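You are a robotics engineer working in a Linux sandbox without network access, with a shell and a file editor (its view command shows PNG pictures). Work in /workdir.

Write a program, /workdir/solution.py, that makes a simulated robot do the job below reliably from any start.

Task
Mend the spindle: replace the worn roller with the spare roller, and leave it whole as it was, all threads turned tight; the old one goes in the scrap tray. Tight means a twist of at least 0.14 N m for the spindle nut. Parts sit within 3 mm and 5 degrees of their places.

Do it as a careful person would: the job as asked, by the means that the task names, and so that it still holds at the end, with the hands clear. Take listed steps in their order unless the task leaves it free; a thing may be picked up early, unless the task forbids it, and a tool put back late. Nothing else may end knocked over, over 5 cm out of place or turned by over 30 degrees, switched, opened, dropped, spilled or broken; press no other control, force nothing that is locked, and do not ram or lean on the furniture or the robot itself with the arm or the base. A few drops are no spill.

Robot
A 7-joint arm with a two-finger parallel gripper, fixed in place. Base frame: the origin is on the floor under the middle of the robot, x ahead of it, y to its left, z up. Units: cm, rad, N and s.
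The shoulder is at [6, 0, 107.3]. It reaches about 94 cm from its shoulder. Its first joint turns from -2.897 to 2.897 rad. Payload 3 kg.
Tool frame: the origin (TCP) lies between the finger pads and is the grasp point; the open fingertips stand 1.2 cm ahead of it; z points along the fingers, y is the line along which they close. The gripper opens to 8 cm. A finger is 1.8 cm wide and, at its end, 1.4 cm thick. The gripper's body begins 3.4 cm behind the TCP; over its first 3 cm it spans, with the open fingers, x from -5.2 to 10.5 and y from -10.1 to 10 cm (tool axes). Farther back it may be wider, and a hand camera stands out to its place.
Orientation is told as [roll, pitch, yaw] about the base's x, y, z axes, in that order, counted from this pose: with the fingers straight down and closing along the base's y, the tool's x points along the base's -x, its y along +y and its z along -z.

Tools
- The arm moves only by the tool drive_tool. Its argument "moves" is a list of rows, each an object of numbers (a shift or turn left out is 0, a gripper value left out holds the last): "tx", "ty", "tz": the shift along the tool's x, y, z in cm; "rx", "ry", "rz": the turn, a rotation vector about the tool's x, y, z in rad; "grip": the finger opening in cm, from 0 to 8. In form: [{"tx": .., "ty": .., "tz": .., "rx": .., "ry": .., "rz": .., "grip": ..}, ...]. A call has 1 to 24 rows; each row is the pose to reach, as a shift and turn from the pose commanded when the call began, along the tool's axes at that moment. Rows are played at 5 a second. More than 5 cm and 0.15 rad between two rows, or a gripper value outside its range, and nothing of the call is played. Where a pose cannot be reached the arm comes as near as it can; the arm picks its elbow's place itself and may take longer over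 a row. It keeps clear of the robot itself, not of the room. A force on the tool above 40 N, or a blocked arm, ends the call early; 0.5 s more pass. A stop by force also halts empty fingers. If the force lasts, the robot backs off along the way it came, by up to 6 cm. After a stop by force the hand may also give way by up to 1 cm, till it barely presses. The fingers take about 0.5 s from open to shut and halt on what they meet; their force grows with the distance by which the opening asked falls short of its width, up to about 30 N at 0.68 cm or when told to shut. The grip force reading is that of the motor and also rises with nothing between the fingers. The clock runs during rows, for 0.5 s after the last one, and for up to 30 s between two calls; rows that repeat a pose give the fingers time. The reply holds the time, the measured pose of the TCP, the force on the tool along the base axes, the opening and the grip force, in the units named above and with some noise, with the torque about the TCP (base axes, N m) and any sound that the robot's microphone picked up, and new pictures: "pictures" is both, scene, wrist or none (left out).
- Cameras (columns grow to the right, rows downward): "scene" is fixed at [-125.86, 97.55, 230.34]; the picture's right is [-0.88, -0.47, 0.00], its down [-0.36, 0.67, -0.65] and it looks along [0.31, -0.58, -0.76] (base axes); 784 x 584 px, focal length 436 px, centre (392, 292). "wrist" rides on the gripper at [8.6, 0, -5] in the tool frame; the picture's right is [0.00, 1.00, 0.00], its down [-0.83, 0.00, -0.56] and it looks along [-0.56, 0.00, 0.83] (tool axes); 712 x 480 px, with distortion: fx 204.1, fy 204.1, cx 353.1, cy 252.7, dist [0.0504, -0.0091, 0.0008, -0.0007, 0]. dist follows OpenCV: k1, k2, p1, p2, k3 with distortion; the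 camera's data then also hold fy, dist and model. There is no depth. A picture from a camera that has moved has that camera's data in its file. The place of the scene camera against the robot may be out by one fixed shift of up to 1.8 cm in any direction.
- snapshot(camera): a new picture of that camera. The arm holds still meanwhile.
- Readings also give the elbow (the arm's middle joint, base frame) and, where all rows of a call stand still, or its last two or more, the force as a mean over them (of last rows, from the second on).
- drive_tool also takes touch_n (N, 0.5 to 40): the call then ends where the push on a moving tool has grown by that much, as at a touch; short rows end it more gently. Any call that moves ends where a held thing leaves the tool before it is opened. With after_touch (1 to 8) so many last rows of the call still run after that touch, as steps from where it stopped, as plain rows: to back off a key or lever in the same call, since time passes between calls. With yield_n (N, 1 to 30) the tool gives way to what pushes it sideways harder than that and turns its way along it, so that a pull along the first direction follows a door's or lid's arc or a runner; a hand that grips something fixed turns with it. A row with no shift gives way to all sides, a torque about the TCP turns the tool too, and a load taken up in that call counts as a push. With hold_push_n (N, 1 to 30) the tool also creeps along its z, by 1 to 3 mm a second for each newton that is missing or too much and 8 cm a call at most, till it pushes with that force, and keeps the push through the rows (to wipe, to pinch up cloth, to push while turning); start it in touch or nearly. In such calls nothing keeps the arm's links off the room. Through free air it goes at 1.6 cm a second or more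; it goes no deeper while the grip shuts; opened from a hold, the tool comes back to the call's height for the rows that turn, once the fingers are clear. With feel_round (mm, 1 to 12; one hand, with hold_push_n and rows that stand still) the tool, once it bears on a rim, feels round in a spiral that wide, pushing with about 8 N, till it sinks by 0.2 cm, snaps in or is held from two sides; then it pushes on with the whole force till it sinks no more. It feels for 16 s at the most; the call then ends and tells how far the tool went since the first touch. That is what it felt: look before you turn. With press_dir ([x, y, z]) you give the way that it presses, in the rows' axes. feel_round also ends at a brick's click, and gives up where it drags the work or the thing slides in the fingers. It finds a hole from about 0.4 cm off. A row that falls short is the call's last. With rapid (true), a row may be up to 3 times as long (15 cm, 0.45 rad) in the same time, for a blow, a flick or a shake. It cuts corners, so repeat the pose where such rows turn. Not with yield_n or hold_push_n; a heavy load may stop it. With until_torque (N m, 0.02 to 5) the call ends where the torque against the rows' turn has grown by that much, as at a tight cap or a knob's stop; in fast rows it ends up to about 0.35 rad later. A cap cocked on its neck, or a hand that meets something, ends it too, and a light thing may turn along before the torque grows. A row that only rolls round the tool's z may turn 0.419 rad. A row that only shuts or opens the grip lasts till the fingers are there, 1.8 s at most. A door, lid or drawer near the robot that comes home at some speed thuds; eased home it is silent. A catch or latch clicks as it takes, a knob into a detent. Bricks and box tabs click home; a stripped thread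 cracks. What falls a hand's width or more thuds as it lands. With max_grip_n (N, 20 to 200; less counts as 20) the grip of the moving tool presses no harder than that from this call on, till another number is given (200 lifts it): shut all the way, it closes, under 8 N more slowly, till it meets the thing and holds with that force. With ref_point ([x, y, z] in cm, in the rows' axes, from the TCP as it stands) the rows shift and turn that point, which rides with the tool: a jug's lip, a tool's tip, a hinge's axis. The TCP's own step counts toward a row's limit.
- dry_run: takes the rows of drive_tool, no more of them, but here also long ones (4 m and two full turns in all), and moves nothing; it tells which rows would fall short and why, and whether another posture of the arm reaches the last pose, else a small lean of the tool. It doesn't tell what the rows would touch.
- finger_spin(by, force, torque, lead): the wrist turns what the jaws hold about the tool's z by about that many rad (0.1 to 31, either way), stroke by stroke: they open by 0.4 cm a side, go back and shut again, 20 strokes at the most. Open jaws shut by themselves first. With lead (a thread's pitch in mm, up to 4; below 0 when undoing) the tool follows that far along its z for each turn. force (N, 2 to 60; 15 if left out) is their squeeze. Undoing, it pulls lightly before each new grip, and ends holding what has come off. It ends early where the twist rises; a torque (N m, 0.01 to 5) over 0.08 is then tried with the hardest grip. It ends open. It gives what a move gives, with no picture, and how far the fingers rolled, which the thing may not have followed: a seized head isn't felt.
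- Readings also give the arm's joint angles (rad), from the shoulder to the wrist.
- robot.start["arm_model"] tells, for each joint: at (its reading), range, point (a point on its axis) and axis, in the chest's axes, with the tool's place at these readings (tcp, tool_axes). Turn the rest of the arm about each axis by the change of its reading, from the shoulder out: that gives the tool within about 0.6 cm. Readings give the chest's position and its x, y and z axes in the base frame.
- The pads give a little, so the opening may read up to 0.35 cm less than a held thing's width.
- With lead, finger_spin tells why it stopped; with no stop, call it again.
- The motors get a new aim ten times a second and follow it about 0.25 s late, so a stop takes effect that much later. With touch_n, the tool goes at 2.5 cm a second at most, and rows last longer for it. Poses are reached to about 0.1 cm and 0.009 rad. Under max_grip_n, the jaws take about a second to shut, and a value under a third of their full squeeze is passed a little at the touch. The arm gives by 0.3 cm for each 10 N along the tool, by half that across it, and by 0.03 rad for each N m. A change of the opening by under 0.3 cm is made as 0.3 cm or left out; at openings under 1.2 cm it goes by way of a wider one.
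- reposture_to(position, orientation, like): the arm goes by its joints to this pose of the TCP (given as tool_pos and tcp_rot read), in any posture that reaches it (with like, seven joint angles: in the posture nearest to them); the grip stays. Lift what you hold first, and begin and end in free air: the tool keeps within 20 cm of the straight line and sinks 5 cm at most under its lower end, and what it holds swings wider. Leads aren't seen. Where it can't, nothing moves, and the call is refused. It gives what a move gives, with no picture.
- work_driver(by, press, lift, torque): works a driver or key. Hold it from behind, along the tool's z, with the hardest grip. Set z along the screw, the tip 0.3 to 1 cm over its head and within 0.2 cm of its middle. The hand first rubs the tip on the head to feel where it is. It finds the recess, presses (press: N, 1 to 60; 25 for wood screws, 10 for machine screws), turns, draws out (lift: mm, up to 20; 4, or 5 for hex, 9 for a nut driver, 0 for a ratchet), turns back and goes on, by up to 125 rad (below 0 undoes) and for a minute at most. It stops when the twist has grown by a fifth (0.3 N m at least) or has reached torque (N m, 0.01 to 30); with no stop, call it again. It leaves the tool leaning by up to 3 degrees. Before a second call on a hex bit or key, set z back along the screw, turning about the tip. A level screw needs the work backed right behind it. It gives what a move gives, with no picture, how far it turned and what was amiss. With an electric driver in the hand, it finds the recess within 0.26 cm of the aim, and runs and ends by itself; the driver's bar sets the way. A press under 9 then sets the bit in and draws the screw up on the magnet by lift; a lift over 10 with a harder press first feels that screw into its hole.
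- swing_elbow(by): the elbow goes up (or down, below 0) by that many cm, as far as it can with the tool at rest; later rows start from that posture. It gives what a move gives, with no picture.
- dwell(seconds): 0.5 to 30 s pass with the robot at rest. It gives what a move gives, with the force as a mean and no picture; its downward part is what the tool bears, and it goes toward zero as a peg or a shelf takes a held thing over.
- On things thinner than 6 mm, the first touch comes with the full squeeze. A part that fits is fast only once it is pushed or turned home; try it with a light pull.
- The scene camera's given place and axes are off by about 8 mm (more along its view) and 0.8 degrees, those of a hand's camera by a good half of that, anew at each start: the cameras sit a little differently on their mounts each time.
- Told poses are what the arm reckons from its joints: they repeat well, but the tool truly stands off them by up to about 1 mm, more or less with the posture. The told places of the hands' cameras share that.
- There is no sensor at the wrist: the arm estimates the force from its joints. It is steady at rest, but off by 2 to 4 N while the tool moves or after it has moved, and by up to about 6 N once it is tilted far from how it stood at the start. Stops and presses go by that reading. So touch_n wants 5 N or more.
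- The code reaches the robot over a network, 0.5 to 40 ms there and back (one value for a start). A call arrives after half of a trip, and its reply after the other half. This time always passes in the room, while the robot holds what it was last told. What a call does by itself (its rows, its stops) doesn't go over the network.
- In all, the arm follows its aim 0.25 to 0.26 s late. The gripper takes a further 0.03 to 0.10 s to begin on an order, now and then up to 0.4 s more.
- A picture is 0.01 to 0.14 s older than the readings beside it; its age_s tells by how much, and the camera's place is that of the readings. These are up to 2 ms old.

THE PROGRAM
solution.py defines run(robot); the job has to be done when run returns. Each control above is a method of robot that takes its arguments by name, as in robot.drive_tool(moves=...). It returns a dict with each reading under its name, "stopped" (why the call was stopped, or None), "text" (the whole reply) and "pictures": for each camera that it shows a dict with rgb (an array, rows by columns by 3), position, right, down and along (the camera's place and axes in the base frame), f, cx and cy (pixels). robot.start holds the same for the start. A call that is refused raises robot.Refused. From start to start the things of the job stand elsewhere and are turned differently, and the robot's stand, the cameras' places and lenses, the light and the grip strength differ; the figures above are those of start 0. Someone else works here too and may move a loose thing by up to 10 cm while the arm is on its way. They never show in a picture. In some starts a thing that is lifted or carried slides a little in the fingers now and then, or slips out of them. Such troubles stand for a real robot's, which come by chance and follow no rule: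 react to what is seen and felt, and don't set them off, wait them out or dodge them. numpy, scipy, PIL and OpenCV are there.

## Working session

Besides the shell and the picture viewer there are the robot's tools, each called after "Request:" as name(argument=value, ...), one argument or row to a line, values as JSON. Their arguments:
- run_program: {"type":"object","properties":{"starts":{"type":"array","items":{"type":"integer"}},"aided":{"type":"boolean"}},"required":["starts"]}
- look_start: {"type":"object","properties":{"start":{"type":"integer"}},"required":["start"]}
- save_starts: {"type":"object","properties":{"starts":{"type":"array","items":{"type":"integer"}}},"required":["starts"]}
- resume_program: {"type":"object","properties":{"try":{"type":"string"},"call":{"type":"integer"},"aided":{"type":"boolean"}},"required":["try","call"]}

Start 0 reads:
time: 0.0
tool_pos: [38.19, -1.71, 112.86]
tcp_rot: [0.0, 0.0, 0.0]
wrist_force: [0.0, 0.0, 0.0]
wrist_torque: [0.0, 0.0, 0.0]
opening: 8.0
grasp_force: 0.1
joint angles: [0.047, -0.763, -0.082, 2.601, -0.058, 1.302, 0.003]
elbow: [-9.79, -1.4, 135.8]
chest position: [-0.01, -0.01, 107.31]
chest axes: [[1.0, 0.0, 0.0], [0.0, 1.0, 0.0], [0.0, 0.0, 1.0]]
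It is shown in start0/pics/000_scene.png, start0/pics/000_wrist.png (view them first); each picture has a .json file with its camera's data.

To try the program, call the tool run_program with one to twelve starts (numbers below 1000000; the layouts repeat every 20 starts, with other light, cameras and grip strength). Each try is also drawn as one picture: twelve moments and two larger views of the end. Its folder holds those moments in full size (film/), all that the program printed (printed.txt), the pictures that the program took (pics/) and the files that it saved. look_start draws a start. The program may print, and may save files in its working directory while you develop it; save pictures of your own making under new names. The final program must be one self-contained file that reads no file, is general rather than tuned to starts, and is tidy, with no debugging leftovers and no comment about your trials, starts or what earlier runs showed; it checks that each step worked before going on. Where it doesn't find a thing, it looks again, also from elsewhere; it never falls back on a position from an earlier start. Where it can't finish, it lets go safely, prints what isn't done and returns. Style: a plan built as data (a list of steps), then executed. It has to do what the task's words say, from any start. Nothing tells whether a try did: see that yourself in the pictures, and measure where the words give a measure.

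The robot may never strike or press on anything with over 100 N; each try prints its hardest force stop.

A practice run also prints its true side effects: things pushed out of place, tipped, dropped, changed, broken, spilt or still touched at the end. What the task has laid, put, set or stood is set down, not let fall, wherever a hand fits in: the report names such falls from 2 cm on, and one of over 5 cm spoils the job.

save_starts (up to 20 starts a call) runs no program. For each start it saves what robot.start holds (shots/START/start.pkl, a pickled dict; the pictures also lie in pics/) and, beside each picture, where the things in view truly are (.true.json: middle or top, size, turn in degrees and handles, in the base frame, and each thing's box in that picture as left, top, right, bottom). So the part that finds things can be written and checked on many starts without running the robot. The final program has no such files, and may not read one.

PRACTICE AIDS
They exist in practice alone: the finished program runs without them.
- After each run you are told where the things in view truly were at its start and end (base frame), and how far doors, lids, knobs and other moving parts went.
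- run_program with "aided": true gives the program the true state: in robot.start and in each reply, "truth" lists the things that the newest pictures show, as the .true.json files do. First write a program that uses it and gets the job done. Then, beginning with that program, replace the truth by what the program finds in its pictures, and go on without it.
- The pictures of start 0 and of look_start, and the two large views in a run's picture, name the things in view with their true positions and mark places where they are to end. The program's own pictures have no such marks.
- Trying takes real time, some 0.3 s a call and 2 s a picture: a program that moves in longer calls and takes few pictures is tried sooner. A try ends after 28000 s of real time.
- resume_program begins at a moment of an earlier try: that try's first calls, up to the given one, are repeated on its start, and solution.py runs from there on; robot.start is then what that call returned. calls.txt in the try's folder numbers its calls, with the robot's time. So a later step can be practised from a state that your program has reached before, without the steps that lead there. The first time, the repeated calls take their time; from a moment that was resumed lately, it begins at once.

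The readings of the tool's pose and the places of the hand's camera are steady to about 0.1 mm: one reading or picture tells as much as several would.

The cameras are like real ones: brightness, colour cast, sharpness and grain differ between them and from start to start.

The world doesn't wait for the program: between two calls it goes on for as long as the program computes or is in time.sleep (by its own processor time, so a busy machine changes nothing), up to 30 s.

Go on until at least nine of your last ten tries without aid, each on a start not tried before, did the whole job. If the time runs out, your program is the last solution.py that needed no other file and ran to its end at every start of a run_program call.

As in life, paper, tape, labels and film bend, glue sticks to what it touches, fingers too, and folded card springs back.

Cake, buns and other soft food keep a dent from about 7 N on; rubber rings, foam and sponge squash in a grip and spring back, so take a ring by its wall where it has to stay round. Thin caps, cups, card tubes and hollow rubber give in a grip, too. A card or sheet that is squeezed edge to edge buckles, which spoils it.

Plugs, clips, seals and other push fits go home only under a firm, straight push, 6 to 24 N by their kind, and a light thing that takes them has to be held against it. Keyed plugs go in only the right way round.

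```bash
cd /workdir; ls -laR . | head -50; cat start0/pics/*.json; nproc; python3 -c "import cv2, scipy, numpy; print(cv2.__version__, scipy.__version__, numpy.__version__)"
```

```text
.:
total 16
drwxr-xr-x  4 agent agent 4096 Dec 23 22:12 .
drwxr-xr-x 22 root  root  4096 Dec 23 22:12 ..
drwxr-xr-x  2 agent agent 4096 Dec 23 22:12 pics
drwxr-xr-x  3 agent agent 4096 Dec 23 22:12 start0

./pics:
total 8
drwxr-xr-x 2 agent agent 4096 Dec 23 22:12 .
drwxr-xr-x 4 agent agent 4096 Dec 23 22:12 ..

./start0:
total 12
drwxr-xr-x 3 agent agent 4096 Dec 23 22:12 .
drwxr-xr-x 4 agent agent 4096 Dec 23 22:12 ..
drwxr-xr-x 2 agent agent 4096 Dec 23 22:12 pics

./start0/pics:
total 1140
drwxr-xr-x 2 agent agent   4096 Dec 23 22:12 .
drwxr-xr-x 3 agent agent   4096 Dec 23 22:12 ..
-rw-r--r-- 1 agent agent    197 Jan  1  1970 000_scene.json
-rw-r--r-- 1 agent agent 707145 Jan  1  1970 000_scene.png
-rw-r--r-- 1 agent agent    273 Jan  1  1970 000_wrist.json
-rw-r--r-- 1 agent agent 441412 Jan  1  1970 000_wrist.png
{"position": [-125.86, 97.55, 230.34], "right": [-0.8823, -0.4707, 0.0], "down": [-0.3561, 0.6675, -0.654], "along": [0.3078, -0.577, -0.7565], "f": 435.5, "cx": 392.0, "cy": 292.0, "age_s": 0.042}{"position": [29.61, -1.74, 117.93], "right": [-0.0021, 1.0, -0.0009], "down": [0.8263, 0.0022, 0.5632], "along": [0.5632, 0.0005, -0.8263], "f": 204.1, "cx": 353.1, "cy": 252.7, "fy": 204.1, "dist": [0.0504, -0.0091, 0.0008, -0.0007, 0], "model": "radial", "age_s": 0.019}2
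4.12.0 1.16.1 2.3.5
```

View /workdir/start0/pics/000_scene.png

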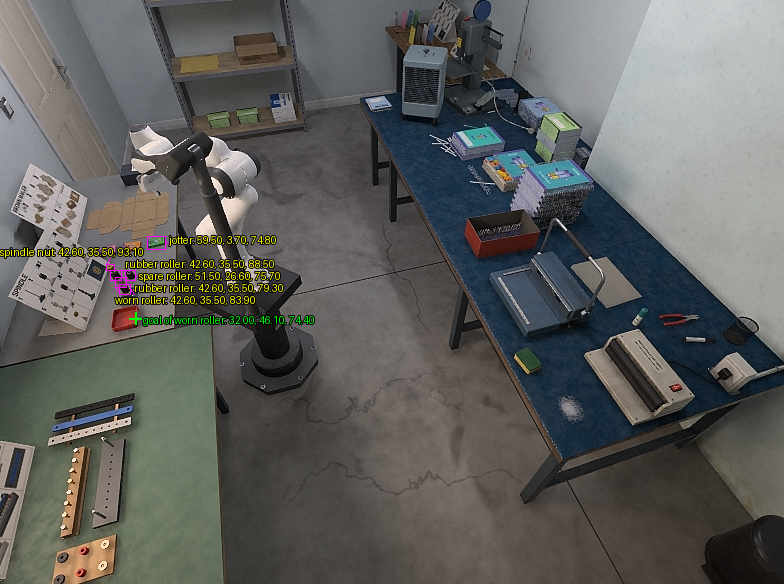

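View /workdir/start0/pics/000_wrist.png

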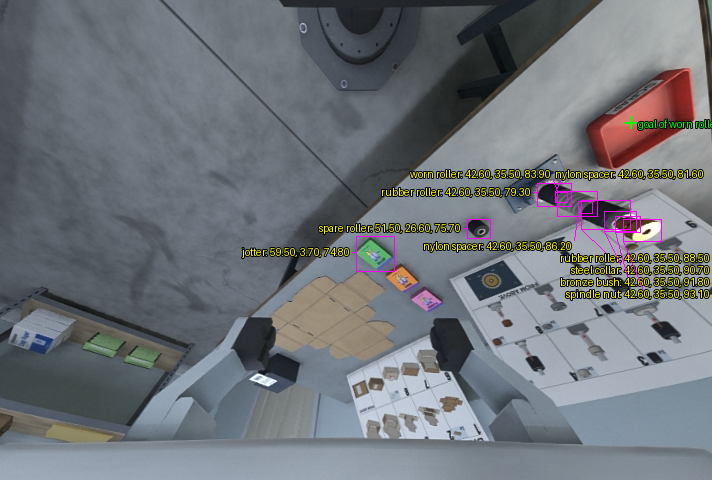

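Request:
save_starts(
  starts=[0,1,2,3,4,5,6,7,8,9,10,11,12,13,14,15,16,17,18,19],
)

```text
shots/0: start.pkl, pics/000_scene.true.json, pics/000_wrist.true.json
shots/1: start.pkl, pics/000_scene.true.json, pics/000_wrist.true.json
shots/2: start.pkl, pics/000_scene.true.json, pics/000_wrist.true.json
shots/3: start.pkl, pics/000_scene.true.json, pics/000_wrist.true.json
shots/4: start.pkl, pics/000_scene.true.json, pics/000_wrist.true.json
shots/5: start.pkl, pics/000_scene.true.json, pics/000_wrist.true.json
shots/6: start.pkl, pics/000_scene.true.json, pics/000_wrist.true.json
shots/7: start.pkl, pics/000_scene.true.json, pics/000_wrist.true.json
shots/8: start.pkl, pics/000_scene.true.json, pics/000_wrist.true.json
shots/9: start.pkl, pics/000_scene.true.json, pics/000_wrist.true.json
shots/10: start.pkl, pics/000_scene.true.json, pics/000_wrist.true.json
shots/11: start.pkl, pics/000_scene.true.json, pics/000_wrist.true.json
shots/12: start.pkl, pics/000_scene.true.json, pics/000_wrist.true.json
shots/13: start.pkl, pics/000_scene.true.json, pics/000_wrist.true.json
shots/14: start.pkl, pics/000_scene.true.json, pics/000_wrist.true.json
shots/15: start.pkl, pics/000_scene.true.json, pics/000_wrist.true.json
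shots/16: start.pkl, pics/000_scene.true.json, pics/000_wrist.true.json
shots/17: start.pkl, pics/000_scene.true.json, pics/000_wrist.true.json
shots/18: start.pkl, pics/000_scene.true.json, pics/000_wrist.true.json
shots/19: start.pkl, pics/000_scene.true.json, pics/000_wrist.true.json
```

```bash
cd /workdir; ls -R shots/0; cat shots/0/pics/000_wrist.true.json; echo; cat shots/0/pics/000_scene.true.json; python3 -c "
import pickle
d=pickle.load(open('shots/0/start.pkl','rb'))
for k,v in d.items():
    if k=='pictures':
        for c,p in v.items():
            print(c,{a:(b if a!='rgb' else b.shape) for a,b in p.items()})
    else: print(k,':',v)
"
```

```text
shots/0:
pics
start.pkl

shots/0/pics:
000_scene.json
000_scene.png
000_scene.true.json
000_wrist.json
000_wrist.png
000_wrist.true.json
{"time_s": 0.0, "things": [{"name": "rubber roller", "centre": [42.6, 35.5, 79.3], "size": [3.2, 3.2, 3.4], "yaw": -45.0, "tilt": 0, "foot_top_z": [77.6, 81.0], "box": [537, 183, 571, 206]}, {"name": "nylon spacer", "centre": [42.6, 35.5, 81.6], "size": [2.0, 2.0, 1.2], "yaw": -45.0, "tilt": 0, "foot_top_z": [81.0, 82.2], "box": [555, 192, 567, 202]}, {"name": "spare roller", "centre": [51.5, 26.6, 75.7], "size": [3.2, 3.2, 3.4], "yaw": -125.0, "tilt": 0, "foot_top_z": [74.0, 77.4], "box": [467, 219, 490, 238]}, {"name": "nylon spacer", "centre": [42.6, 35.5, 86.2], "size": [2.0, 2.0, 1.2], "yaw": -45.0, "tilt": 0, "foot_top_z": [85.6, 86.8], "box": [578, 201, 592, 213]}, {"name": "rubber roller", "centre": [42.6, 35.5, 88.5], "size": [3.2, 3.2, 3.4], "yaw": -45.0, "tilt": 0, "foot_top_z": [86.8, 90.2], "box": [581, 200, 630, 229]}, {"name": "steel collar", "centre": [42.6, 35.5, 90.7], "size": [2.6, 2.5, 1.0], "yaw": -45.0, "tilt": 0, "foot_top_z": [90.2, 91.2], "box": [604,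 211, 636, 231]}, {"name": "bronze bush", "centre": [42.6, 35.5, 91.8], "size": [1.9, 1.9, 1.2], "yaw": -45.0, "tilt": 0, "foot_top_z": [91.2, 92.4], "box": [615, 216, 640, 232]}, {"name": "spindle nut", "centre": [42.6, 35.5, 93.1], "size": [2.8, 2.8, 1.4], "yaw": -45.0, "tilt": 0, "foot_top_z": [92.4, 93.8], "box": [623, 219, 661, 241]}, {"name": "worn roller", "centre": [42.6, 35.5, 83.9], "size": [3.2, 3.2, 3.4], "yaw": -45.0, "tilt": 0, "foot_top_z": [82.2, 85.6], "box": [557, 191, 597, 216]}, {"name": "scrap tray", "top": [32.0, 46.1, 74.4], "size": [10.4, 9.4], "yaw": -45.0}, {"name": "jotter", "centre": [59.5, 3.7, 74.8], "size": [5.4, 8.5, 1.6], "yaw": -42.0, "tilt": 0, "foot_top_z": [74.0, 75.5], "box": [356, 236, 394, 271]}]}
{"time_s": 0.0, "things": [{"name": "rubber roller", "centre": [42.6, 35.5, 79.3], "size": [3.2, 3.2, 3.4], "yaw": -45.0, "tilt": 0, "foot_top_z": [77.6, 81.0], "box": [119, 284, 130, 294]}, {"name": "nylon spacer", "centre": [42.6, 35.5, 81.6], "size": [2.0, 2.0, 1.2], "yaw": -45.0, "tilt": 0, "foot_top_z": [81.0, 82.2]}, {"name": "spare roller", "centre": [51.5, 26.6, 75.7], "size": [3.2, 3.2, 3.4], "yaw": -125.0, "tilt": 0, "foot_top_z": [74.0, 77.4], "box": [125, 270, 135, 280]}, {"name": "nylon spacer", "centre": [42.6, 35.5, 86.2], "size": [2.0, 2.0, 1.2], "yaw": -45.0, "tilt": 0, "foot_top_z": [85.6, 86.8]}, {"name": "rubber roller", "centre": [42.6, 35.5, 88.5], "size": [3.2, 3.2, 3.4], "yaw": -45.0, "tilt": 0, "foot_top_z": [86.8, 90.2], "box": [110, 270, 121, 280]}, {"name": "steel collar", "centre": [42.6, 35.5, 90.7], "size": [2.6, 2.5, 1.0], "yaw": -45.0, "tilt": 0, "foot_top_z": [90.2, 91.2]}, {"name": "bronze bush", "centre": [42.6, 35.5, 91.8], "size": [1.9, 1.9, 1.2], "yaw": -45.0, "tilt": 0, "foot_top_z": [91.2, 92.4]},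 {"name": "spindle nut", "centre": [42.6, 35.5, 93.1], "size": [2.8, 2.8, 1.4], "yaw": -45.0, "tilt": 0, "foot_top_z": [92.4, 93.8], "box": [106, 264, 114, 270]}, {"name": "worn roller", "centre": [42.6, 35.5, 83.9], "size": [3.2, 3.2, 3.4], "yaw": -45.0, "tilt": 0, "foot_top_z": [82.2, 85.6], "box": [115, 277, 126, 287]}, {"name": "scrap tray", "top": [32.0, 46.1, 74.4], "size": [10.4, 9.4], "yaw": -45.0}, {"name": "jotter", "centre": [59.5, 3.7, 74.8], "size": [5.4, 8.5, 1.6], "yaw": -42.0, "tilt": 0, "foot_top_z": [74.0, 75.5], "box": [147, 236, 165, 249]}]}stopped : None
text : time: 0.0
tool_pos: [38.19, -1.71, 112.86]
tcp_rot: [0.0, 0.0, 0.0]
wrist_force: [0.0, 0.0, 0.0]
wrist_torque: [0.0, 0.0, 0.0]
opening: 8.0
grasp_force: 0.1
joint angles: [0.047, -0.763, -0.082, 2.601, -0.058, 1.302, 0.003]
elbow: [-9.79, -1.4, 135.8]
chest position: [-0.01, -0.01, 107.31]
chest axes: [[1.0, 0.0, 0.0], [0.0, 1.0, 0.0], [0.0, 0.0, 1.0]]
time : 0.0
tool_pos : [38.19, -1.71, 112.86]
tcp_rot : [0.0, 0.0, 0.0]
wrist_force : [0.0, 0.0, 0.0]
wrist_torque : [0.0, 0.0, 0.0]
opening : 8.0
grasp_force : 0.1
joint angles : [0.047, -0.763, -0.082, 2.601, -0.058, 1.302, 0.003]
elbow : [-9.79, -1.4, 135.8]
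chest position : [-0.01, -0.01, 107.31]
chest axes : [[1.0, 0.0, 0.0], [0.0, 1.0, 0.0], [0.0, 0.0, 1.0]]
scene {'position': array([-125.86,   97.55,  230.34]), 'right': array([-0.8823, -0.4707,  0.    ]), 'down': array([-0.3561,  0.6675, -0.654 ]), 'along': array([ 0.3078, -0.577 , -0.7565]), 'f': 435.5, 'cx': 392.0, 'cy': 292.0, 'age_s': 0.042, 'rgb': (584, 784, 3)}
wrist {'position': array([ 29.61,  -1.74, 117.93]), 'right': array([-2.1e-03,  1.0e+00, -9.0e-04]), 'down': array([0.8263, 0.0022, 0.5632]), 'along': array([ 5.632e-01,  5.000e-04, -8.263e-01]), 'f': 204.1, 'cx': 353.1, 'cy': 252.7, 'fy': 204.1, 'dist': array([ 0.0504, -0.0091,  0.0008, -0.0007,  0.    ]), 'model': 'radial', 'age_s': 0.019, 'rgb': (480, 712, 3)}
arm_model : {'at': [0.04765, -0.76201, -0.08168, 2.60072, -0.05847, 1.30149, 0.00349], 'range': [[-2.86234, 2.86234], [-1.72788, 1.72788], [-2.86234, 2.86234], [0.10472, 3.03687], [-2.86234, 2.86234], [-0.57596, 3.12414], [-3.64774, 2.07694]], 'point': [[6.0, 0.0, 0.0], [6.0, 0.0, 0.0], [-15.79, -1.04, 22.86], [-9.82, -1.43, 28.54], [29.39, -1.75, 26.26], [29.39, -1.75, 26.26], [38.19, -1.72, 15.57]], 'axis': [[0.0, 0.0, 1.0], [-0.0475, 0.9989, 0.0], [-0.6896, -0.0328, 0.7235], [0.0115, 0.9983, 0.0563], [0.964, 0.0039, -0.266], [-0.004, 1.0, 0.0], [0.0001, 0.0, -1.0]], 'slides': [False, False, False, False, False, False, False], 'tcp': [38.2, -1.72, 5.57], 'tool_axes': [[-1.0, -0.0005, -0.0001], [-0.0005, 1.0, 0.0], [0.0001, 0.0, -1.0]]}
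```

```bash
cd /workdir; python3 -c "
import pickle,json
for s in range(20):
    d=pickle.load(open(f'shots/{s}/start.pkl','rb'))
    print('START',s,d['tool_pos'],d['tcp_rot'],d['chest position'],d['pictures']['scene']['position'], d['pictures']['wrist']['f'], d['pictures']['wrist']['rgb'].shape,d['pictures']['wrist']['dist'])
    T={}
    for c in ['scene','wrist']:
        for t in json.load(open(f'shots/{s}/pics/000_{c}.true.json'))['things']:
            T[(t['name'],str(t.get('centre',t.get('top'))))]=t
    for t in sorted(T.values(),key=lambda t:t.get('centre',t.get('top'))[2]):
        print('   ',t['name'],t.get('centre',t.get('top')),t['size'],t['yaw'],t.get('foot_top_z'))
"
```

```text
START 0 [38.19, -1.71, 112.86] [0.0, 0.0, 0.0] [-0.01, -0.01, 107.31] [-125.86   97.55  230.34] 204.1 (480, 712, 3) [ 0.0504 -0.0091  0.0008 -0.0007  0.    ]
    scrap tray [32.0, 46.1, 74.4] [10.4, 9.4] -45.0 None
    jotter [59.5, 3.7, 74.8] [5.4, 8.5, 1.6] -42.0 [74.0, 75.5]
    spare roller [51.5, 26.6, 75.7] [3.2, 3.2, 3.4] -125.0 [74.0, 77.4]
    rubber roller [42.6, 35.5, 79.3] [3.2, 3.2, 3.4] -45.0 [77.6, 81.0]
    nylon spacer [42.6, 35.5, 81.6] [2.0, 2.0, 1.2] -45.0 [81.0, 82.2]
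    worn roller [42.6, 35.5, 83.9] [3.2, 3.2, 3.4] -45.0 [82.2, 85.6]
    nylon spacer [42.6, 35.5, 86.2] [2.0, 2.0, 1.2] -45.0 [85.6, 86.8]
    rubber roller [42.6, 35.5, 88.5] [3.2, 3.2, 3.4] -45.0 [86.8, 90.2]
    steel collar [42.6, 35.5, 90.7] [2.6, 2.5, 1.0] -45.0 [90.2, 91.2]
    bronze bush [42.6, 35.5, 91.8] [1.9, 1.9, 1.2] -45.0 [91.2, 92.4]
    spindle nut [42.6, 35.5, 93.1] [2.8, 2.8, 1.4] -45.0 [92.4, 93.8]
START 1 [20.99, 47.25, 112.47] [0.0, 0.0, 0.002] [0.01, -0.01, 107.3] [ 91.13 -27.03 127.53] 204.1 (480, 712, 3) [ 0.0504 -0.0091  0.0008 -0.0007  0.    ]
    scrap tray [3.7, 67.3, 74.4] [10.4, 9.4] -45.0 None
    diary [39.6, 33.2, 74.8] [5.4, 8.5, 1.6] -47.0 [74.0, 75.5]
    jotter [31.3, 24.9, 74.8] [5.4, 8.5, 1.6] -42.0 [74.0, 75.5]
    spare roller [33.4, 38.1, 75.7] [3.2, 3.2, 3.4] 23.0 [74.0, 77.4]
    rubber roller [14.3, 56.7, 79.3] [3.2, 3.2, 3.4] -45.0 [77.6, 81.0]
    nylon spacer [14.3, 56.7, 81.6] [2.0, 2.0, 1.2] -45.0 [81.0, 82.2]
    worn roller [14.3, 56.7, 83.9] [3.2, 3.2, 3.4] -45.0 [82.2, 85.6]
    nylon spacer [14.3, 56.7, 86.2] [2.0, 2.0, 1.2] -45.0 [85.6, 86.8]
    rubber roller [14.3, 56.7, 88.5] [3.2, 3.2, 3.4] -45.0 [86.8, 90.2]
    steel collar [14.3, 56.7, 90.7] [2.6, 2.5, 1.0] -45.0 [90.2, 91.2]
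    bronze bush [14.3, 56.7, 91.8] [1.9, 1.9, 1.2] -45.0 [91.2, 92.4]
    spindle nut [14.3, 56.7, 93.1] [2.8, 2.8, 1.4] -45.0 [92.4, 93.8]
START 2 [30.28, 37.93, 113.88] [0.0, 0.0, 0.0] [0.01, -0.02, 107.3] [-171.97  -72.86  218.13] 204.1 (480, 712, 3) [ 0.0504 -0.0091  0.0008 -0.0007  0.    ]
    scrap tray [-0.9, 59.4, 74.4] [10.4, 9.4] -162.0 None
    jotter [34.5, 59.7, 74.8] [5.4, 8.5, 1.6] 3.0 [74.0, 75.5]
    spare roller [10.5, 75.7, 75.7] [3.2, 3.2, 3.4] 52.0 [74.0, 77.4]
    rubber roller [0.0, 70.2, 79.3] [3.2, 3.2, 3.4] 0.0 [77.6, 81.0]
    worn roller [0.0, 70.2, 83.9] [3.2, 3.2, 3.4] 0.0 [82.2, 85.6]
    rubber roller [0.0, 70.2, 88.5] [3.2, 3.2, 3.4] 0.0 [86.8, 90.2]
    spindle nut [0.0, 70.2, 93.1] [2.8, 2.8, 1.4] 0.0 [92.4, 93.8]
START 3 [13.58, 45.15, 117.67] [0.0, 0.0, 0.0] [0.02, -0.01, 107.3] [ 120.36 -104.09  199.71] 204.1 (480, 712, 3) [ 0.0504 -0.0091  0.0008 -0.0007  0.    ]
    scrap tray [78.1, 26.9, 74.4] [10.4, 9.4] -145.0 None
    spare roller [54.4, 42.9, 75.7] [3.2, 3.2, 3.4] -141.0 [74.0, 77.4]
    rubber roller [63.8, 35.5, 79.3] [3.2, 3.2, 3.4] -45.0 [77.6, 81.0]
    worn roller [63.8, 35.5, 83.9] [3.2, 3.2, 3.4] -45.0 [82.2, 85.6]
    rubber roller [63.8, 35.5, 88.5] [3.2, 3.2, 3.4] -45.0 [86.8, 90.2]
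    steel collar [63.8, 35.5, 90.7] [2.6, 2.5, 1.0] -45.0 [90.2, 91.2]
    bronze bush [63.8, 35.5, 91.8] [1.9, 1.9, 1.2] -45.0 [91.2, 92.4]
    spindle nut [63.8, 35.5, 93.1] [2.8, 2.8, 1.4] -45.0 [92.4, 93.8]
START 4 [33.31, 42.96, 119.23] [0.0, 0.001, 0.002] [0.01, 0.01, 107.3] [-155.21   98.04  200.6 ] 204.1 (480, 712, 3) [ 0.0504 -0.0091  0.0008 -0.0007  0.    ]
    scrap tray [53.2, 53.2, 74.4] [10.4, 9.4] -45.0 None
    spare roller [68.0, 49.4, 75.7] [3.2, 3.2, 3.4] 29.0 [74.0, 77.4]
    rubber roller [63.8, 42.6, 79.3] [3.2, 3.2, 3.4] -45.0 [77.6, 81.0]
    worn roller [63.8, 42.6, 83.9] [3.2, 3.2, 3.4] -45.0 [82.2, 85.6]
    rubber roller [63.8, 42.6, 88.5] [3.2, 3.2, 3.4] -45.0 [86.8, 90.2]
    steel collar [63.8, 42.6, 90.7] [2.6, 2.5, 1.0] -45.0 [90.2, 91.2]
    bronze bush [63.8, 42.6, 91.8] [1.9, 1.9, 1.2] -45.0 [91.2, 92.4]
    spindle nut [63.8, 42.6, 93.1] [2.8, 2.8, 1.4] -45.0 [92.4, 93.8]
START 5 [33.34, 43.45, 117.04] [0.0, 0.0, 0.0] [-0.01, -0.01, 107.31] [-171.6    90.33  229.33] 204.1 (480, 712, 3) [ 0.0504 -0.0091  0.0008 -0.0007  0.    ]
    scrap tray [24.9, 74.4, 74.4] [10.4, 9.4] -45.0 None
    spare roller [46.4, 53.9, 75.7] [3.2, 3.2, 3.4] -108.0 [74.0, 77.4]
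    rubber roller [35.5, 63.8, 79.3] [3.2, 3.2, 3.4] -45.0 [77.6, 81.0]
    worn roller [35.5, 63.8, 83.9] [3.2, 3.2, 3.4] -45.0 [82.2, 85.6]
    rubber roller [35.5, 63.8, 88.5] [3.2, 3.2, 3.4] -45.0 [86.8, 90.2]
    steel collar [35.5, 63.8, 90.7] [2.6, 2.5, 1.0] -45.0 [90.2, 91.2]
    bronze bush [35.5, 63.8, 91.8] [1.9, 1.9, 1.2] -45.0 [91.2, 92.4]
    spindle nut [35.5, 63.8, 93.1] [2.8, 2.8, 1.4] -45.0 [92.4, 93.8]
START 6 [9.85, 36.81, 112.26] [0.0, 0.0, 0.0] [0.02, -0.01, 107.31] [ 98.85 -73.4  221.3 ] 204.1 (480, 712, 3) [ 0.0504 -0.0091  0.0008 -0.0007  0.    ]
    scrap tray [36.7, 72.5, 74.4] [10.4, 9.4] 154.0 None
    spare roller [9.0, 71.4, 75.7] [3.2, 3.2, 3.4] -105.0 [74.0, 77.4]
    rubber roller [20.0, 70.2, 79.3] [3.2, 3.2, 3.4] 0.0 [77.6, 81.0]
    nylon spacer [20.0, 70.2, 81.6] [2.0, 2.0, 1.2] 0.0 [81.0, 82.2]
    worn roller [20.0, 70.2, 83.9] [3.2, 3.2, 3.4] 0.0 [82.2, 85.6]
    nylon spacer [20.0, 70.2, 86.2] [2.0, 2.0, 1.2] 0.0 [85.6, 86.8]
    rubber roller [20.0, 70.2, 88.5] [3.2, 3.2, 3.4] 0.0 [86.8, 90.2]
    steel collar [20.0, 70.2, 90.7] [2.6, 2.5, 1.0] 0.0 [90.2, 91.2]
    bronze bush [20.0, 70.2, 91.8] [1.9, 1.9, 1.2] 0.0 [91.2, 92.4]
    spindle nut [20.0, 70.2, 93.1] [2.8, 2.8, 1.4] 0.0 [92.4, 93.8]
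START 7 [37.94, -25.31, 111.56] [0.0, 0.0, 0.0] [0.01, 0.01, 107.31] [101.91 137.31 226.95] 204.1 (480, 712, 3) [ 0.0504 -0.0091  0.0008 -0.0007  0.    ]
    scrap tray [63.8, -49.7, 74.4] [10.4, 9.4] -135.0 None
    spare roller [45.8, -55.4, 75.7] [3.2, 3.2, 3.4] -160.0 [74.0, 77.4]
    rubber roller [53.2, -60.3, 79.3] [3.2, 3.2, 3.4] -135.0 [77.6, 81.0]
    nylon spacer [53.2, -60.3, 81.6] [2.0, 2.0, 1.2] -135.0 [81.0, 82.2]
    worn roller [53.2, -60.3, 83.9] [3.2, 3.2, 3.4] -135.0 [82.2, 85.6]
    nylon spacer [53.2, -60.3, 86.2] [2.0, 2.0, 1.2] -135.0 [85.6, 86.8]
    rubber roller [53.2, -60.3, 88.5] [3.2, 3.2, 3.4] -135.0 [86.8, 90.2]
    steel collar [53.2, -60.3, 90.7] [2.6, 2.5, 1.0] -135.0 [90.2, 91.2]
    bronze bush [53.2, -60.3, 91.8] [1.9, 1.9, 1.2] -135.0 [91.2, 92.4]
    spindle nut [53.2, -60.3, 93.1] [2.8, 2.8, 1.4] -135.0 [92.4, 93.8]
START 8 [14.31, -45.07, 117.1] [0.0, 0.0, -0.001] [-0.0, -0.0, 107.3] [-126.2   -65.55  215.52] 204.1 (480, 712, 3) [ 0.0504 -0.0091  0.0008 -0.0007  0.    ]
    scrap tray [60.2, -46.1, 74.4] [10.4, 9.4] -135.0 None
    spare roller [25.7, -57.7, 75.7] [3.2, 3.2, 3.4] -150.0 [74.0, 77.4]
    rubber roller [49.6, -56.7, 79.3] [3.2, 3.2, 3.4] -135.0 [77.6, 81.0]
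    worn roller [49.6, -56.7, 83.9] [3.2, 3.2, 3.4] -135.0 [82.2, 85.6]
    rubber roller [49.6, -56.7, 88.5] [3.2, 3.2, 3.4] -135.0 [86.8, 90.2]
    steel collar [49.6, -56.7, 90.7] [2.6, 2.5, 1.0] -135.0 [90.2, 91.2]
    bronze bush [49.6, -56.7, 91.8] [1.9, 1.9, 1.2] -135.0 [91.2, 92.4]
    spindle nut [49.6, -56.7, 93.1] [2.8, 2.8, 1.4] -135.0 [92.4, 93.8]
START 9 [36.12, 20.42, 113.17] [-0.002, 0.0, 0.002] [0.0, 0.01, 107.3] [ 174.82 -106.99  217.95] 204.1 (480, 712, 3) [ 0.0504 -0.0091  0.0008 -0.0007  0.    ]
    scrap tray [21.8, 59.9, 74.4] [10.4, 9.4] -88.0 None
    spare roller [10.7, 70.9, 75.7] [3.2, 3.2, 3.4] -131.0 [74.0, 77.4]
    rubber roller [20.0, 70.2, 79.3] [3.2, 3.2, 3.4] 0.0 [77.6, 81.0]
    worn roller [20.0, 70.2, 83.9] [3.2, 3.2, 3.4] 0.0 [82.2, 85.6]
    rubber roller [20.0, 70.2, 88.5] [3.2, 3.2, 3.4] 0.0 [86.8, 90.2]
    spindle nut [20.0, 70.2, 93.1] [2.8, 2.8, 1.4] 0.0 [92.4, 93.8]
START 10 [33.72, 33.75, 116.11] [0.002, 0.0, 0.0] [-0.01, -0.01, 107.32] [ 49.88 -44.54 210.66] 204.1 (480, 712, 3) [ 0.0504 -0.0091  0.0008 -0.0007  0.    ]
    scrap tray [24.9, 67.3, 74.4] [10.4, 9.4] -45.0 None
    spare roller [50.1, 44.9, 75.7] [3.2, 3.2, 3.4] 6.0 [74.0, 77.4]
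    rubber roller [35.5, 56.7, 79.3] [3.2, 3.2, 3.4] -45.0 [77.6, 81.0]
    worn roller [35.5, 56.7, 83.9] [3.2, 3.2, 3.4] -45.0 [82.2, 85.6]
    rubber roller [35.5, 56.7, 88.5] [3.2, 3.2, 3.4] -45.0 [86.8, 90.2]
    steel collar [35.5, 56.7, 90.7] [2.6, 2.5, 1.0] -45.0 [90.2, 91.2]
    bronze bush [35.5, 56.7, 91.8] [1.9, 1.9, 1.2] -45.0 [91.2, 92.4]
    spindle nut [35.5, 56.7, 93.1] [2.8, 2.8, 1.4] -45.0 [92.4, 93.8]
START 11 [25.91, 27.13, 119.87] [0.0, 0.0, 0.0] [-0.01, -0.01, 107.3] [-219.86   74.03  190.33] 204.1 (480, 712, 3) [ 0.0504 -0.0091  0.0008 -0.0007  0.    ]
    scrap tray [17.8, 67.3, 74.4] [10.4, 9.4] -45.0 None
    spare roller [26.7, 70.8, 75.7] [3.2, 3.2, 3.4] 58.0 [74.0, 77.4]
    rubber roller [28.4, 56.7, 79.3] [3.2, 3.2, 3.4] -45.0 [77.6, 81.0]
    worn roller [28.4, 56.7, 83.9] [3.2, 3.2, 3.4] -45.0 [82.2, 85.6]
    rubber roller [28.4, 56.7, 88.5] [3.2, 3.2, 3.4] -45.0 [86.8, 90.2]
    steel collar [28.4, 56.7, 90.7] [2.6, 2.5, 1.0] -45.0 [90.2, 91.2]
    bronze bush [28.4, 56.7, 91.8] [1.9, 1.9, 1.2] -45.0 [91.2, 92.4]
    spindle nut [28.4, 56.7, 93.1] [2.8, 2.8, 1.4] -45.0 [92.4, 93.8]
START 12 [34.61, -28.43, 114.46] [0.0, 0.0, -0.002] [0.0, -0.01, 107.3] [-94.86 170.   213.23] 204.1 (480, 712, 3) [ 0.0504 -0.0091  0.0008 -0.0007  0.    ]
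    scrap tray [75.8, -10.0, 74.4] [10.4, 9.4] 33.0 None
    spare roller [60.7, -14.9, 75.7] [3.2, 3.2, 3.4] -131.0 [74.0, 77.4]
    rubber roller [70.2, 0.0, 79.3] [3.2, 3.2, 3.4] -90.0 [77.6, 81.0]
    worn roller [70.2, 0.0, 83.9] [3.2, 3.2, 3.4] -90.0 [82.2, 85.6]
    nylon spacer [70.2, 0.0, 86.2] [2.0, 2.0, 1.2] -90.0 [85.6, 86.8]
    rubber roller [70.2, 0.0, 88.5] [3.2, 3.2, 3.4] -90.0 [86.8, 90.2]
START 13 [39.17, 1.39, 114.26] [0.0, -0.002, 0.0] [0.01, -0.0, 107.29] [-145.05  194.77  197.29] 204.1 (480, 712, 3) [ 0.0504 -0.0091  0.0008 -0.0007  0.    ]Traceback (most recent call last):
  File "<string>", line 11, in <module>
    print('   ',t['name'],t.get('centre',t.get('top')),t['size'],t['yaw'],t.get('foot_top_z'))
                                                       ~^^^^^^^^
KeyError: 'size'
```

```bash
cd /workdir; python3 -c "
import pickle,cv2,numpy as np
for g in range(5):
    ims=[]
    for s in range(4*g,4*g+4):
        d=pickle.load(open(f'shots/{s}/start.pkl','rb'))
        im=cv2.resize(d['pictures']['wrist']['rgb'][:,:,::-1],(712,480)).copy()
        cv2.putText(im,str(s),(10,470),0,1,(0,0,255),2)
        ims.append(im)
    cv2.imwrite(f'/tmp/w{g}.png',np.vstack([np.hstack(ims[:2]),np.hstack(ims[2:])]))
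"
```

```text
(no output)
```

```bash
cd /workdir; python3 -c "
import pickle,json
for s in range(13,20):
    d=pickle.load(open(f'shots/{s}/start.pkl','rb'))
    print('START',s,d['tool_pos'],d['tcp_rot'],d['chest position'],d['pictures']['scene']['position'], d['pictures']['wrist']['f'], d['pictures']['wrist']['rgb'].shape,d['pictures']['wrist']['dist'])
    T={}
    for c in ['scene','wrist']:
        for t in json.load(open(f'shots/{s}/pics/000_{c}.true.json'))['things']:
            T[(t['name'],str(t.get('centre',t.get('top'))))]=t
    for t in sorted(T.values(),key=lambda t:t.get('centre',t.get('top',[0,0,0]))[2]):
        if 'size' not in t: print(t); continue
        print('   ',t['name'],t.get('centre',t.get('top')),t['size'],t['yaw'])
"
```

```text
START 13 [39.17, 1.39, 114.26] [0.0, -0.002, 0.0] [0.01, -0.0, 107.29] [-145.05  194.77  197.29] 204.1 (480, 712, 3) [ 0.0504 -0.0091  0.0008 -0.0007  0.    ]
{'name': 'brown mailer left front ear', 'centre': [47.6, -2.4, 74.1], 'handles': [[48.0, -0.3, 74.1]], 'moves': 'turns', 'axis': [1.0, 0.0, 0.0], 'pivot': [47.4, -5.0, 74.1], 'now': -0.0, 'shut_open': [90.0, 0.0], 'box': [320, 190, 346, 215]}
{'name': 'brown mailer left wall top', 'centre': [56.6, 2.2, 74.1], 'moves': 'turns', 'axis': [1.0, 0.0, 0.0], 'pivot': [56.6, 1.9, 74.1], 'now': 0.0, 'shut_open': [90.0, 0.0], 'box': [351, 217, 354, 256]}
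{'name': 'brown mailer left outer wall', 'centre': [56.7, -1.4, 74.1], 'moves': 'turns', 'axis': [1.0, 0.0, 0.0], 'pivot': [56.7, -4.6, 74.1], 'now': -0.0, 'shut_open': [90.0, 0.0], 'box': [324, 215, 351, 257]}
{'name': 'brown mailer front wall', 'centre': [47.5, -14.5, 74.1], 'moves': 'turns', 'axis': [0.0, 1.0, 0.0], 'pivot': [50.8, -14.5, 74.1], 'now': 0.0, 'shut_open': [90.0, 0.0], 'box': [231, 187, 323, 216]}
{'name': 'brown mailer left inner wall', 'centre': [56.6, 5.7, 74.1], 'handles': [[56.6, 8.2, 74.1]], 'moves': 'turns', 'axis': [1.0, 0.0, 0.0], 'pivot': [56.6, 2.5, 74.1], 'now': 0.0, 'shut_open': [90.0, 0.0], 'box': [353, 217, 381, 256]}
    scrap tray [60.2, 65.0, 74.4] [10.4, 9.4] -90.0
    jotter [49.7, 15.5, 74.8] [5.4, 8.5, 1.6] -87.0
    spare roller [50.4, 36.0, 75.7] [3.2, 3.2, 3.4] 131.0
    rubber roller [60.2, 50.0, 79.3] [3.2, 3.2, 3.4] -90.0
    nylon spacer [60.2, 50.0, 81.6] [2.0, 2.0, 1.2] -90.0
    worn roller [60.2, 50.0, 83.9] [3.2, 3.2, 3.4] -90.0
    nylon spacer [60.2, 50.0, 86.2] [2.0, 2.0, 1.2] -90.0
    rubber roller [60.2, 50.0, 88.5] [3.2, 3.2, 3.4] -90.0
    steel collar [60.2, 50.0, 90.7] [2.6, 2.5, 1.0] -90.0
    bronze bush [60.2, 50.0, 91.8] [1.9, 1.9, 1.2] -90.0
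    spindle nut [60.2, 50.0, 93.1] [2.8, 2.8, 1.4] -90.0
START 14 [43.0, 5.98, 114.14] [-0.002, -0.002, 0.0] [-0.01, -0.02, 107.29] [-165.51   44.86  225.55] 204.1 (480, 712, 3) [ 0.0504 -0.0091  0.0008 -0.0007  0.    ]
    scrap tray [42.6, 56.7, 74.4] [10.4, 9.4] -45.0
    spare roller [37.4, 41.0, 75.7] [3.2, 3.2, 3.4] -55.0
    rubber roller [53.2, 46.1, 79.3] [3.2, 3.2, 3.4] -45.0
    nylon spacer [53.2, 46.1, 81.6] [2.0, 2.0, 1.2] -45.0
    worn roller [53.2, 46.1, 83.9] [3.2, 3.2, 3.4] -45.0
    nylon spacer [53.2, 46.1, 86.2] [2.0, 2.0, 1.2] -45.0
    rubber roller [53.2, 46.1, 88.5] [3.2, 3.2, 3.4] -45.0
    steel collar [53.2, 46.1, 90.7] [2.6, 2.5, 1.0] -45.0
    bronze bush [53.2, 46.1, 91.8] [1.9, 1.9, 1.2] -45.0
    spindle nut [53.2, 46.1, 93.1] [2.8, 2.8, 1.4] -45.0
START 15 [44.81, 28.75, 118.88] [0.0, 0.0, 0.0] [0.0, 0.0, 107.32] [-77.54 -89.71 205.44] 204.1 (480, 712, 3) [ 0.0504 -0.0091  0.0008 -0.0007  0.    ]
    scrap tray [75.2, 10.0, 74.4] [10.4, 9.4] -90.0
    spare roller [76.6, -27.7, 75.7] [3.2, 3.2, 3.4] -154.0
    rubber roller [75.2, -5.0, 79.3] [3.2, 3.2, 3.4] -90.0
    worn roller [75.2, -5.0, 83.9] [3.2, 3.2, 3.4] -90.0
    nylon spacer [75.2, -5.0, 86.2] [2.0, 2.0, 1.2] -90.0
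    rubber roller [75.2, -5.0, 88.5] [3.2, 3.2, 3.4] -90.0
    steel collar [75.2, -5.0, 90.7] [2.6, 2.5, 1.0] -90.0
    bronze bush [75.2, -5.0, 91.8] [1.9, 1.9, 1.2] -90.0
    spindle nut [75.2, -5.0, 93.1] [2.8, 2.8, 1.4] -90.0
START 16 [3.21, 51.77, 115.37] [0.0, 0.0, 0.0] [0.02, 0.01, 107.29] [   8.75 -107.33  193.5 ] 204.1 (480, 712, 3) [ 0.0504 -0.0091  0.0008 -0.0007  0.    ]
    scrap tray [42.6, 70.9, 74.4] [10.4, 9.4] -45.0
    spare roller [55.9, 42.3, 75.7] [3.2, 3.2, 3.4] -66.0
    rubber roller [53.2, 60.2, 79.3] [3.2, 3.2, 3.4] -45.0
    worn roller [53.2, 60.2, 83.9] [3.2, 3.2, 3.4] -45.0
    rubber roller [53.2, 60.2, 88.5] [3.2, 3.2, 3.4] -45.0
    steel collar [53.2, 60.2, 90.7] [2.6, 2.5, 1.0] -45.0
    bronze bush [53.2, 60.2, 91.8] [1.9, 1.9, 1.2] -45.0
    spindle nut [53.2, 60.2, 93.1] [2.8, 2.8, 1.4] -45.0
START 17 [22.72, 51.08, 119.95] [-0.002, -0.004, 0.004] [0.0, 0.0, 107.29] [-228.85   52.34  186.41] 204.1 (480, 712, 3) [ 0.0504 -0.0091  0.0008 -0.0007  0.    ]
    scrap tray [17.8, 81.5, 74.4] [10.4, 9.4] -45.0
    spare roller [25.5, 53.8, 75.7] [3.2, 3.2, 3.4] -122.0
    rubber roller [28.4, 70.9, 79.3] [3.2, 3.2, 3.4] -45.0
    worn roller [28.4, 70.9, 83.9] [3.2, 3.2, 3.4] -45.0
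    rubber roller [28.4, 70.9, 88.5] [3.2, 3.2, 3.4] -45.0
    steel collar [28.4, 70.9, 90.7] [2.6, 2.5, 1.0] -45.0
    bronze bush [28.4, 70.9, 91.8] [1.9, 1.9, 1.2] -45.0
    spindle nut [28.4, 70.9, 93.1] [2.8, 2.8, 1.4] -45.0
START 18 [25.48, 38.73, 120.38] [0.0, 0.0, 0.0] [-0.01, -0.0, 107.31] [102.55 -56.18 209.09] 204.1 (480, 712, 3) [ 0.0504 -0.0091  0.0008 -0.0007  0.    ]
    scrap tray [29.3, 53.3, 74.4] [10.4, 9.4] 79.0
    spare roller [34.7, 66.5, 75.7] [3.2, 3.2, 3.4] 11.0
    rubber roller [25.0, 65.2, 79.3] [3.2, 3.2, 3.4] 0.0
    worn roller [25.0, 65.2, 83.9] [3.2, 3.2, 3.4] 0.0
    rubber roller [25.0, 65.2, 88.5] [3.2, 3.2, 3.4] 0.0
    steel collar [25.0, 65.2, 90.7] [2.6, 2.5, 1.0] 0.0
    bronze bush [25.0, 65.2, 91.8] [1.9, 1.9, 1.2] 0.0
    spindle nut [25.0, 65.2, 93.1] [2.8, 2.8, 1.4] 0.0
START 19 [12.31, 36.73, 118.09] [0.0, 0.0, 0.0] [0.02, 0.0, 107.31] [-223.47   57.63  219.29] 204.1 (480, 712, 3) [ 0.0504 -0.0091  0.0008 -0.0007  0.    ]
    scrap tray [39.0, 60.2, 74.4] [10.4, 9.4] -45.0
    spare roller [61.1, 35.7, 75.7] [3.2, 3.2, 3.4] -34.0
    rubber roller [49.6, 49.6, 79.3] [3.2, 3.2, 3.4] -45.0
    worn roller [49.6, 49.6, 83.9] [3.2, 3.2, 3.4] -45.0
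    rubber roller [49.6, 49.6, 88.5] [3.2, 3.2, 3.4] -45.0
    steel collar [49.6, 49.6, 90.7] [2.6, 2.5, 1.0] -45.0
    bronze bush [49.6, 49.6, 91.8] [1.9, 1.9, 1.2] -45.0
    spindle nut [49.6, 49.6, 93.1] [2.8, 2.8, 1.4] -45.0
```

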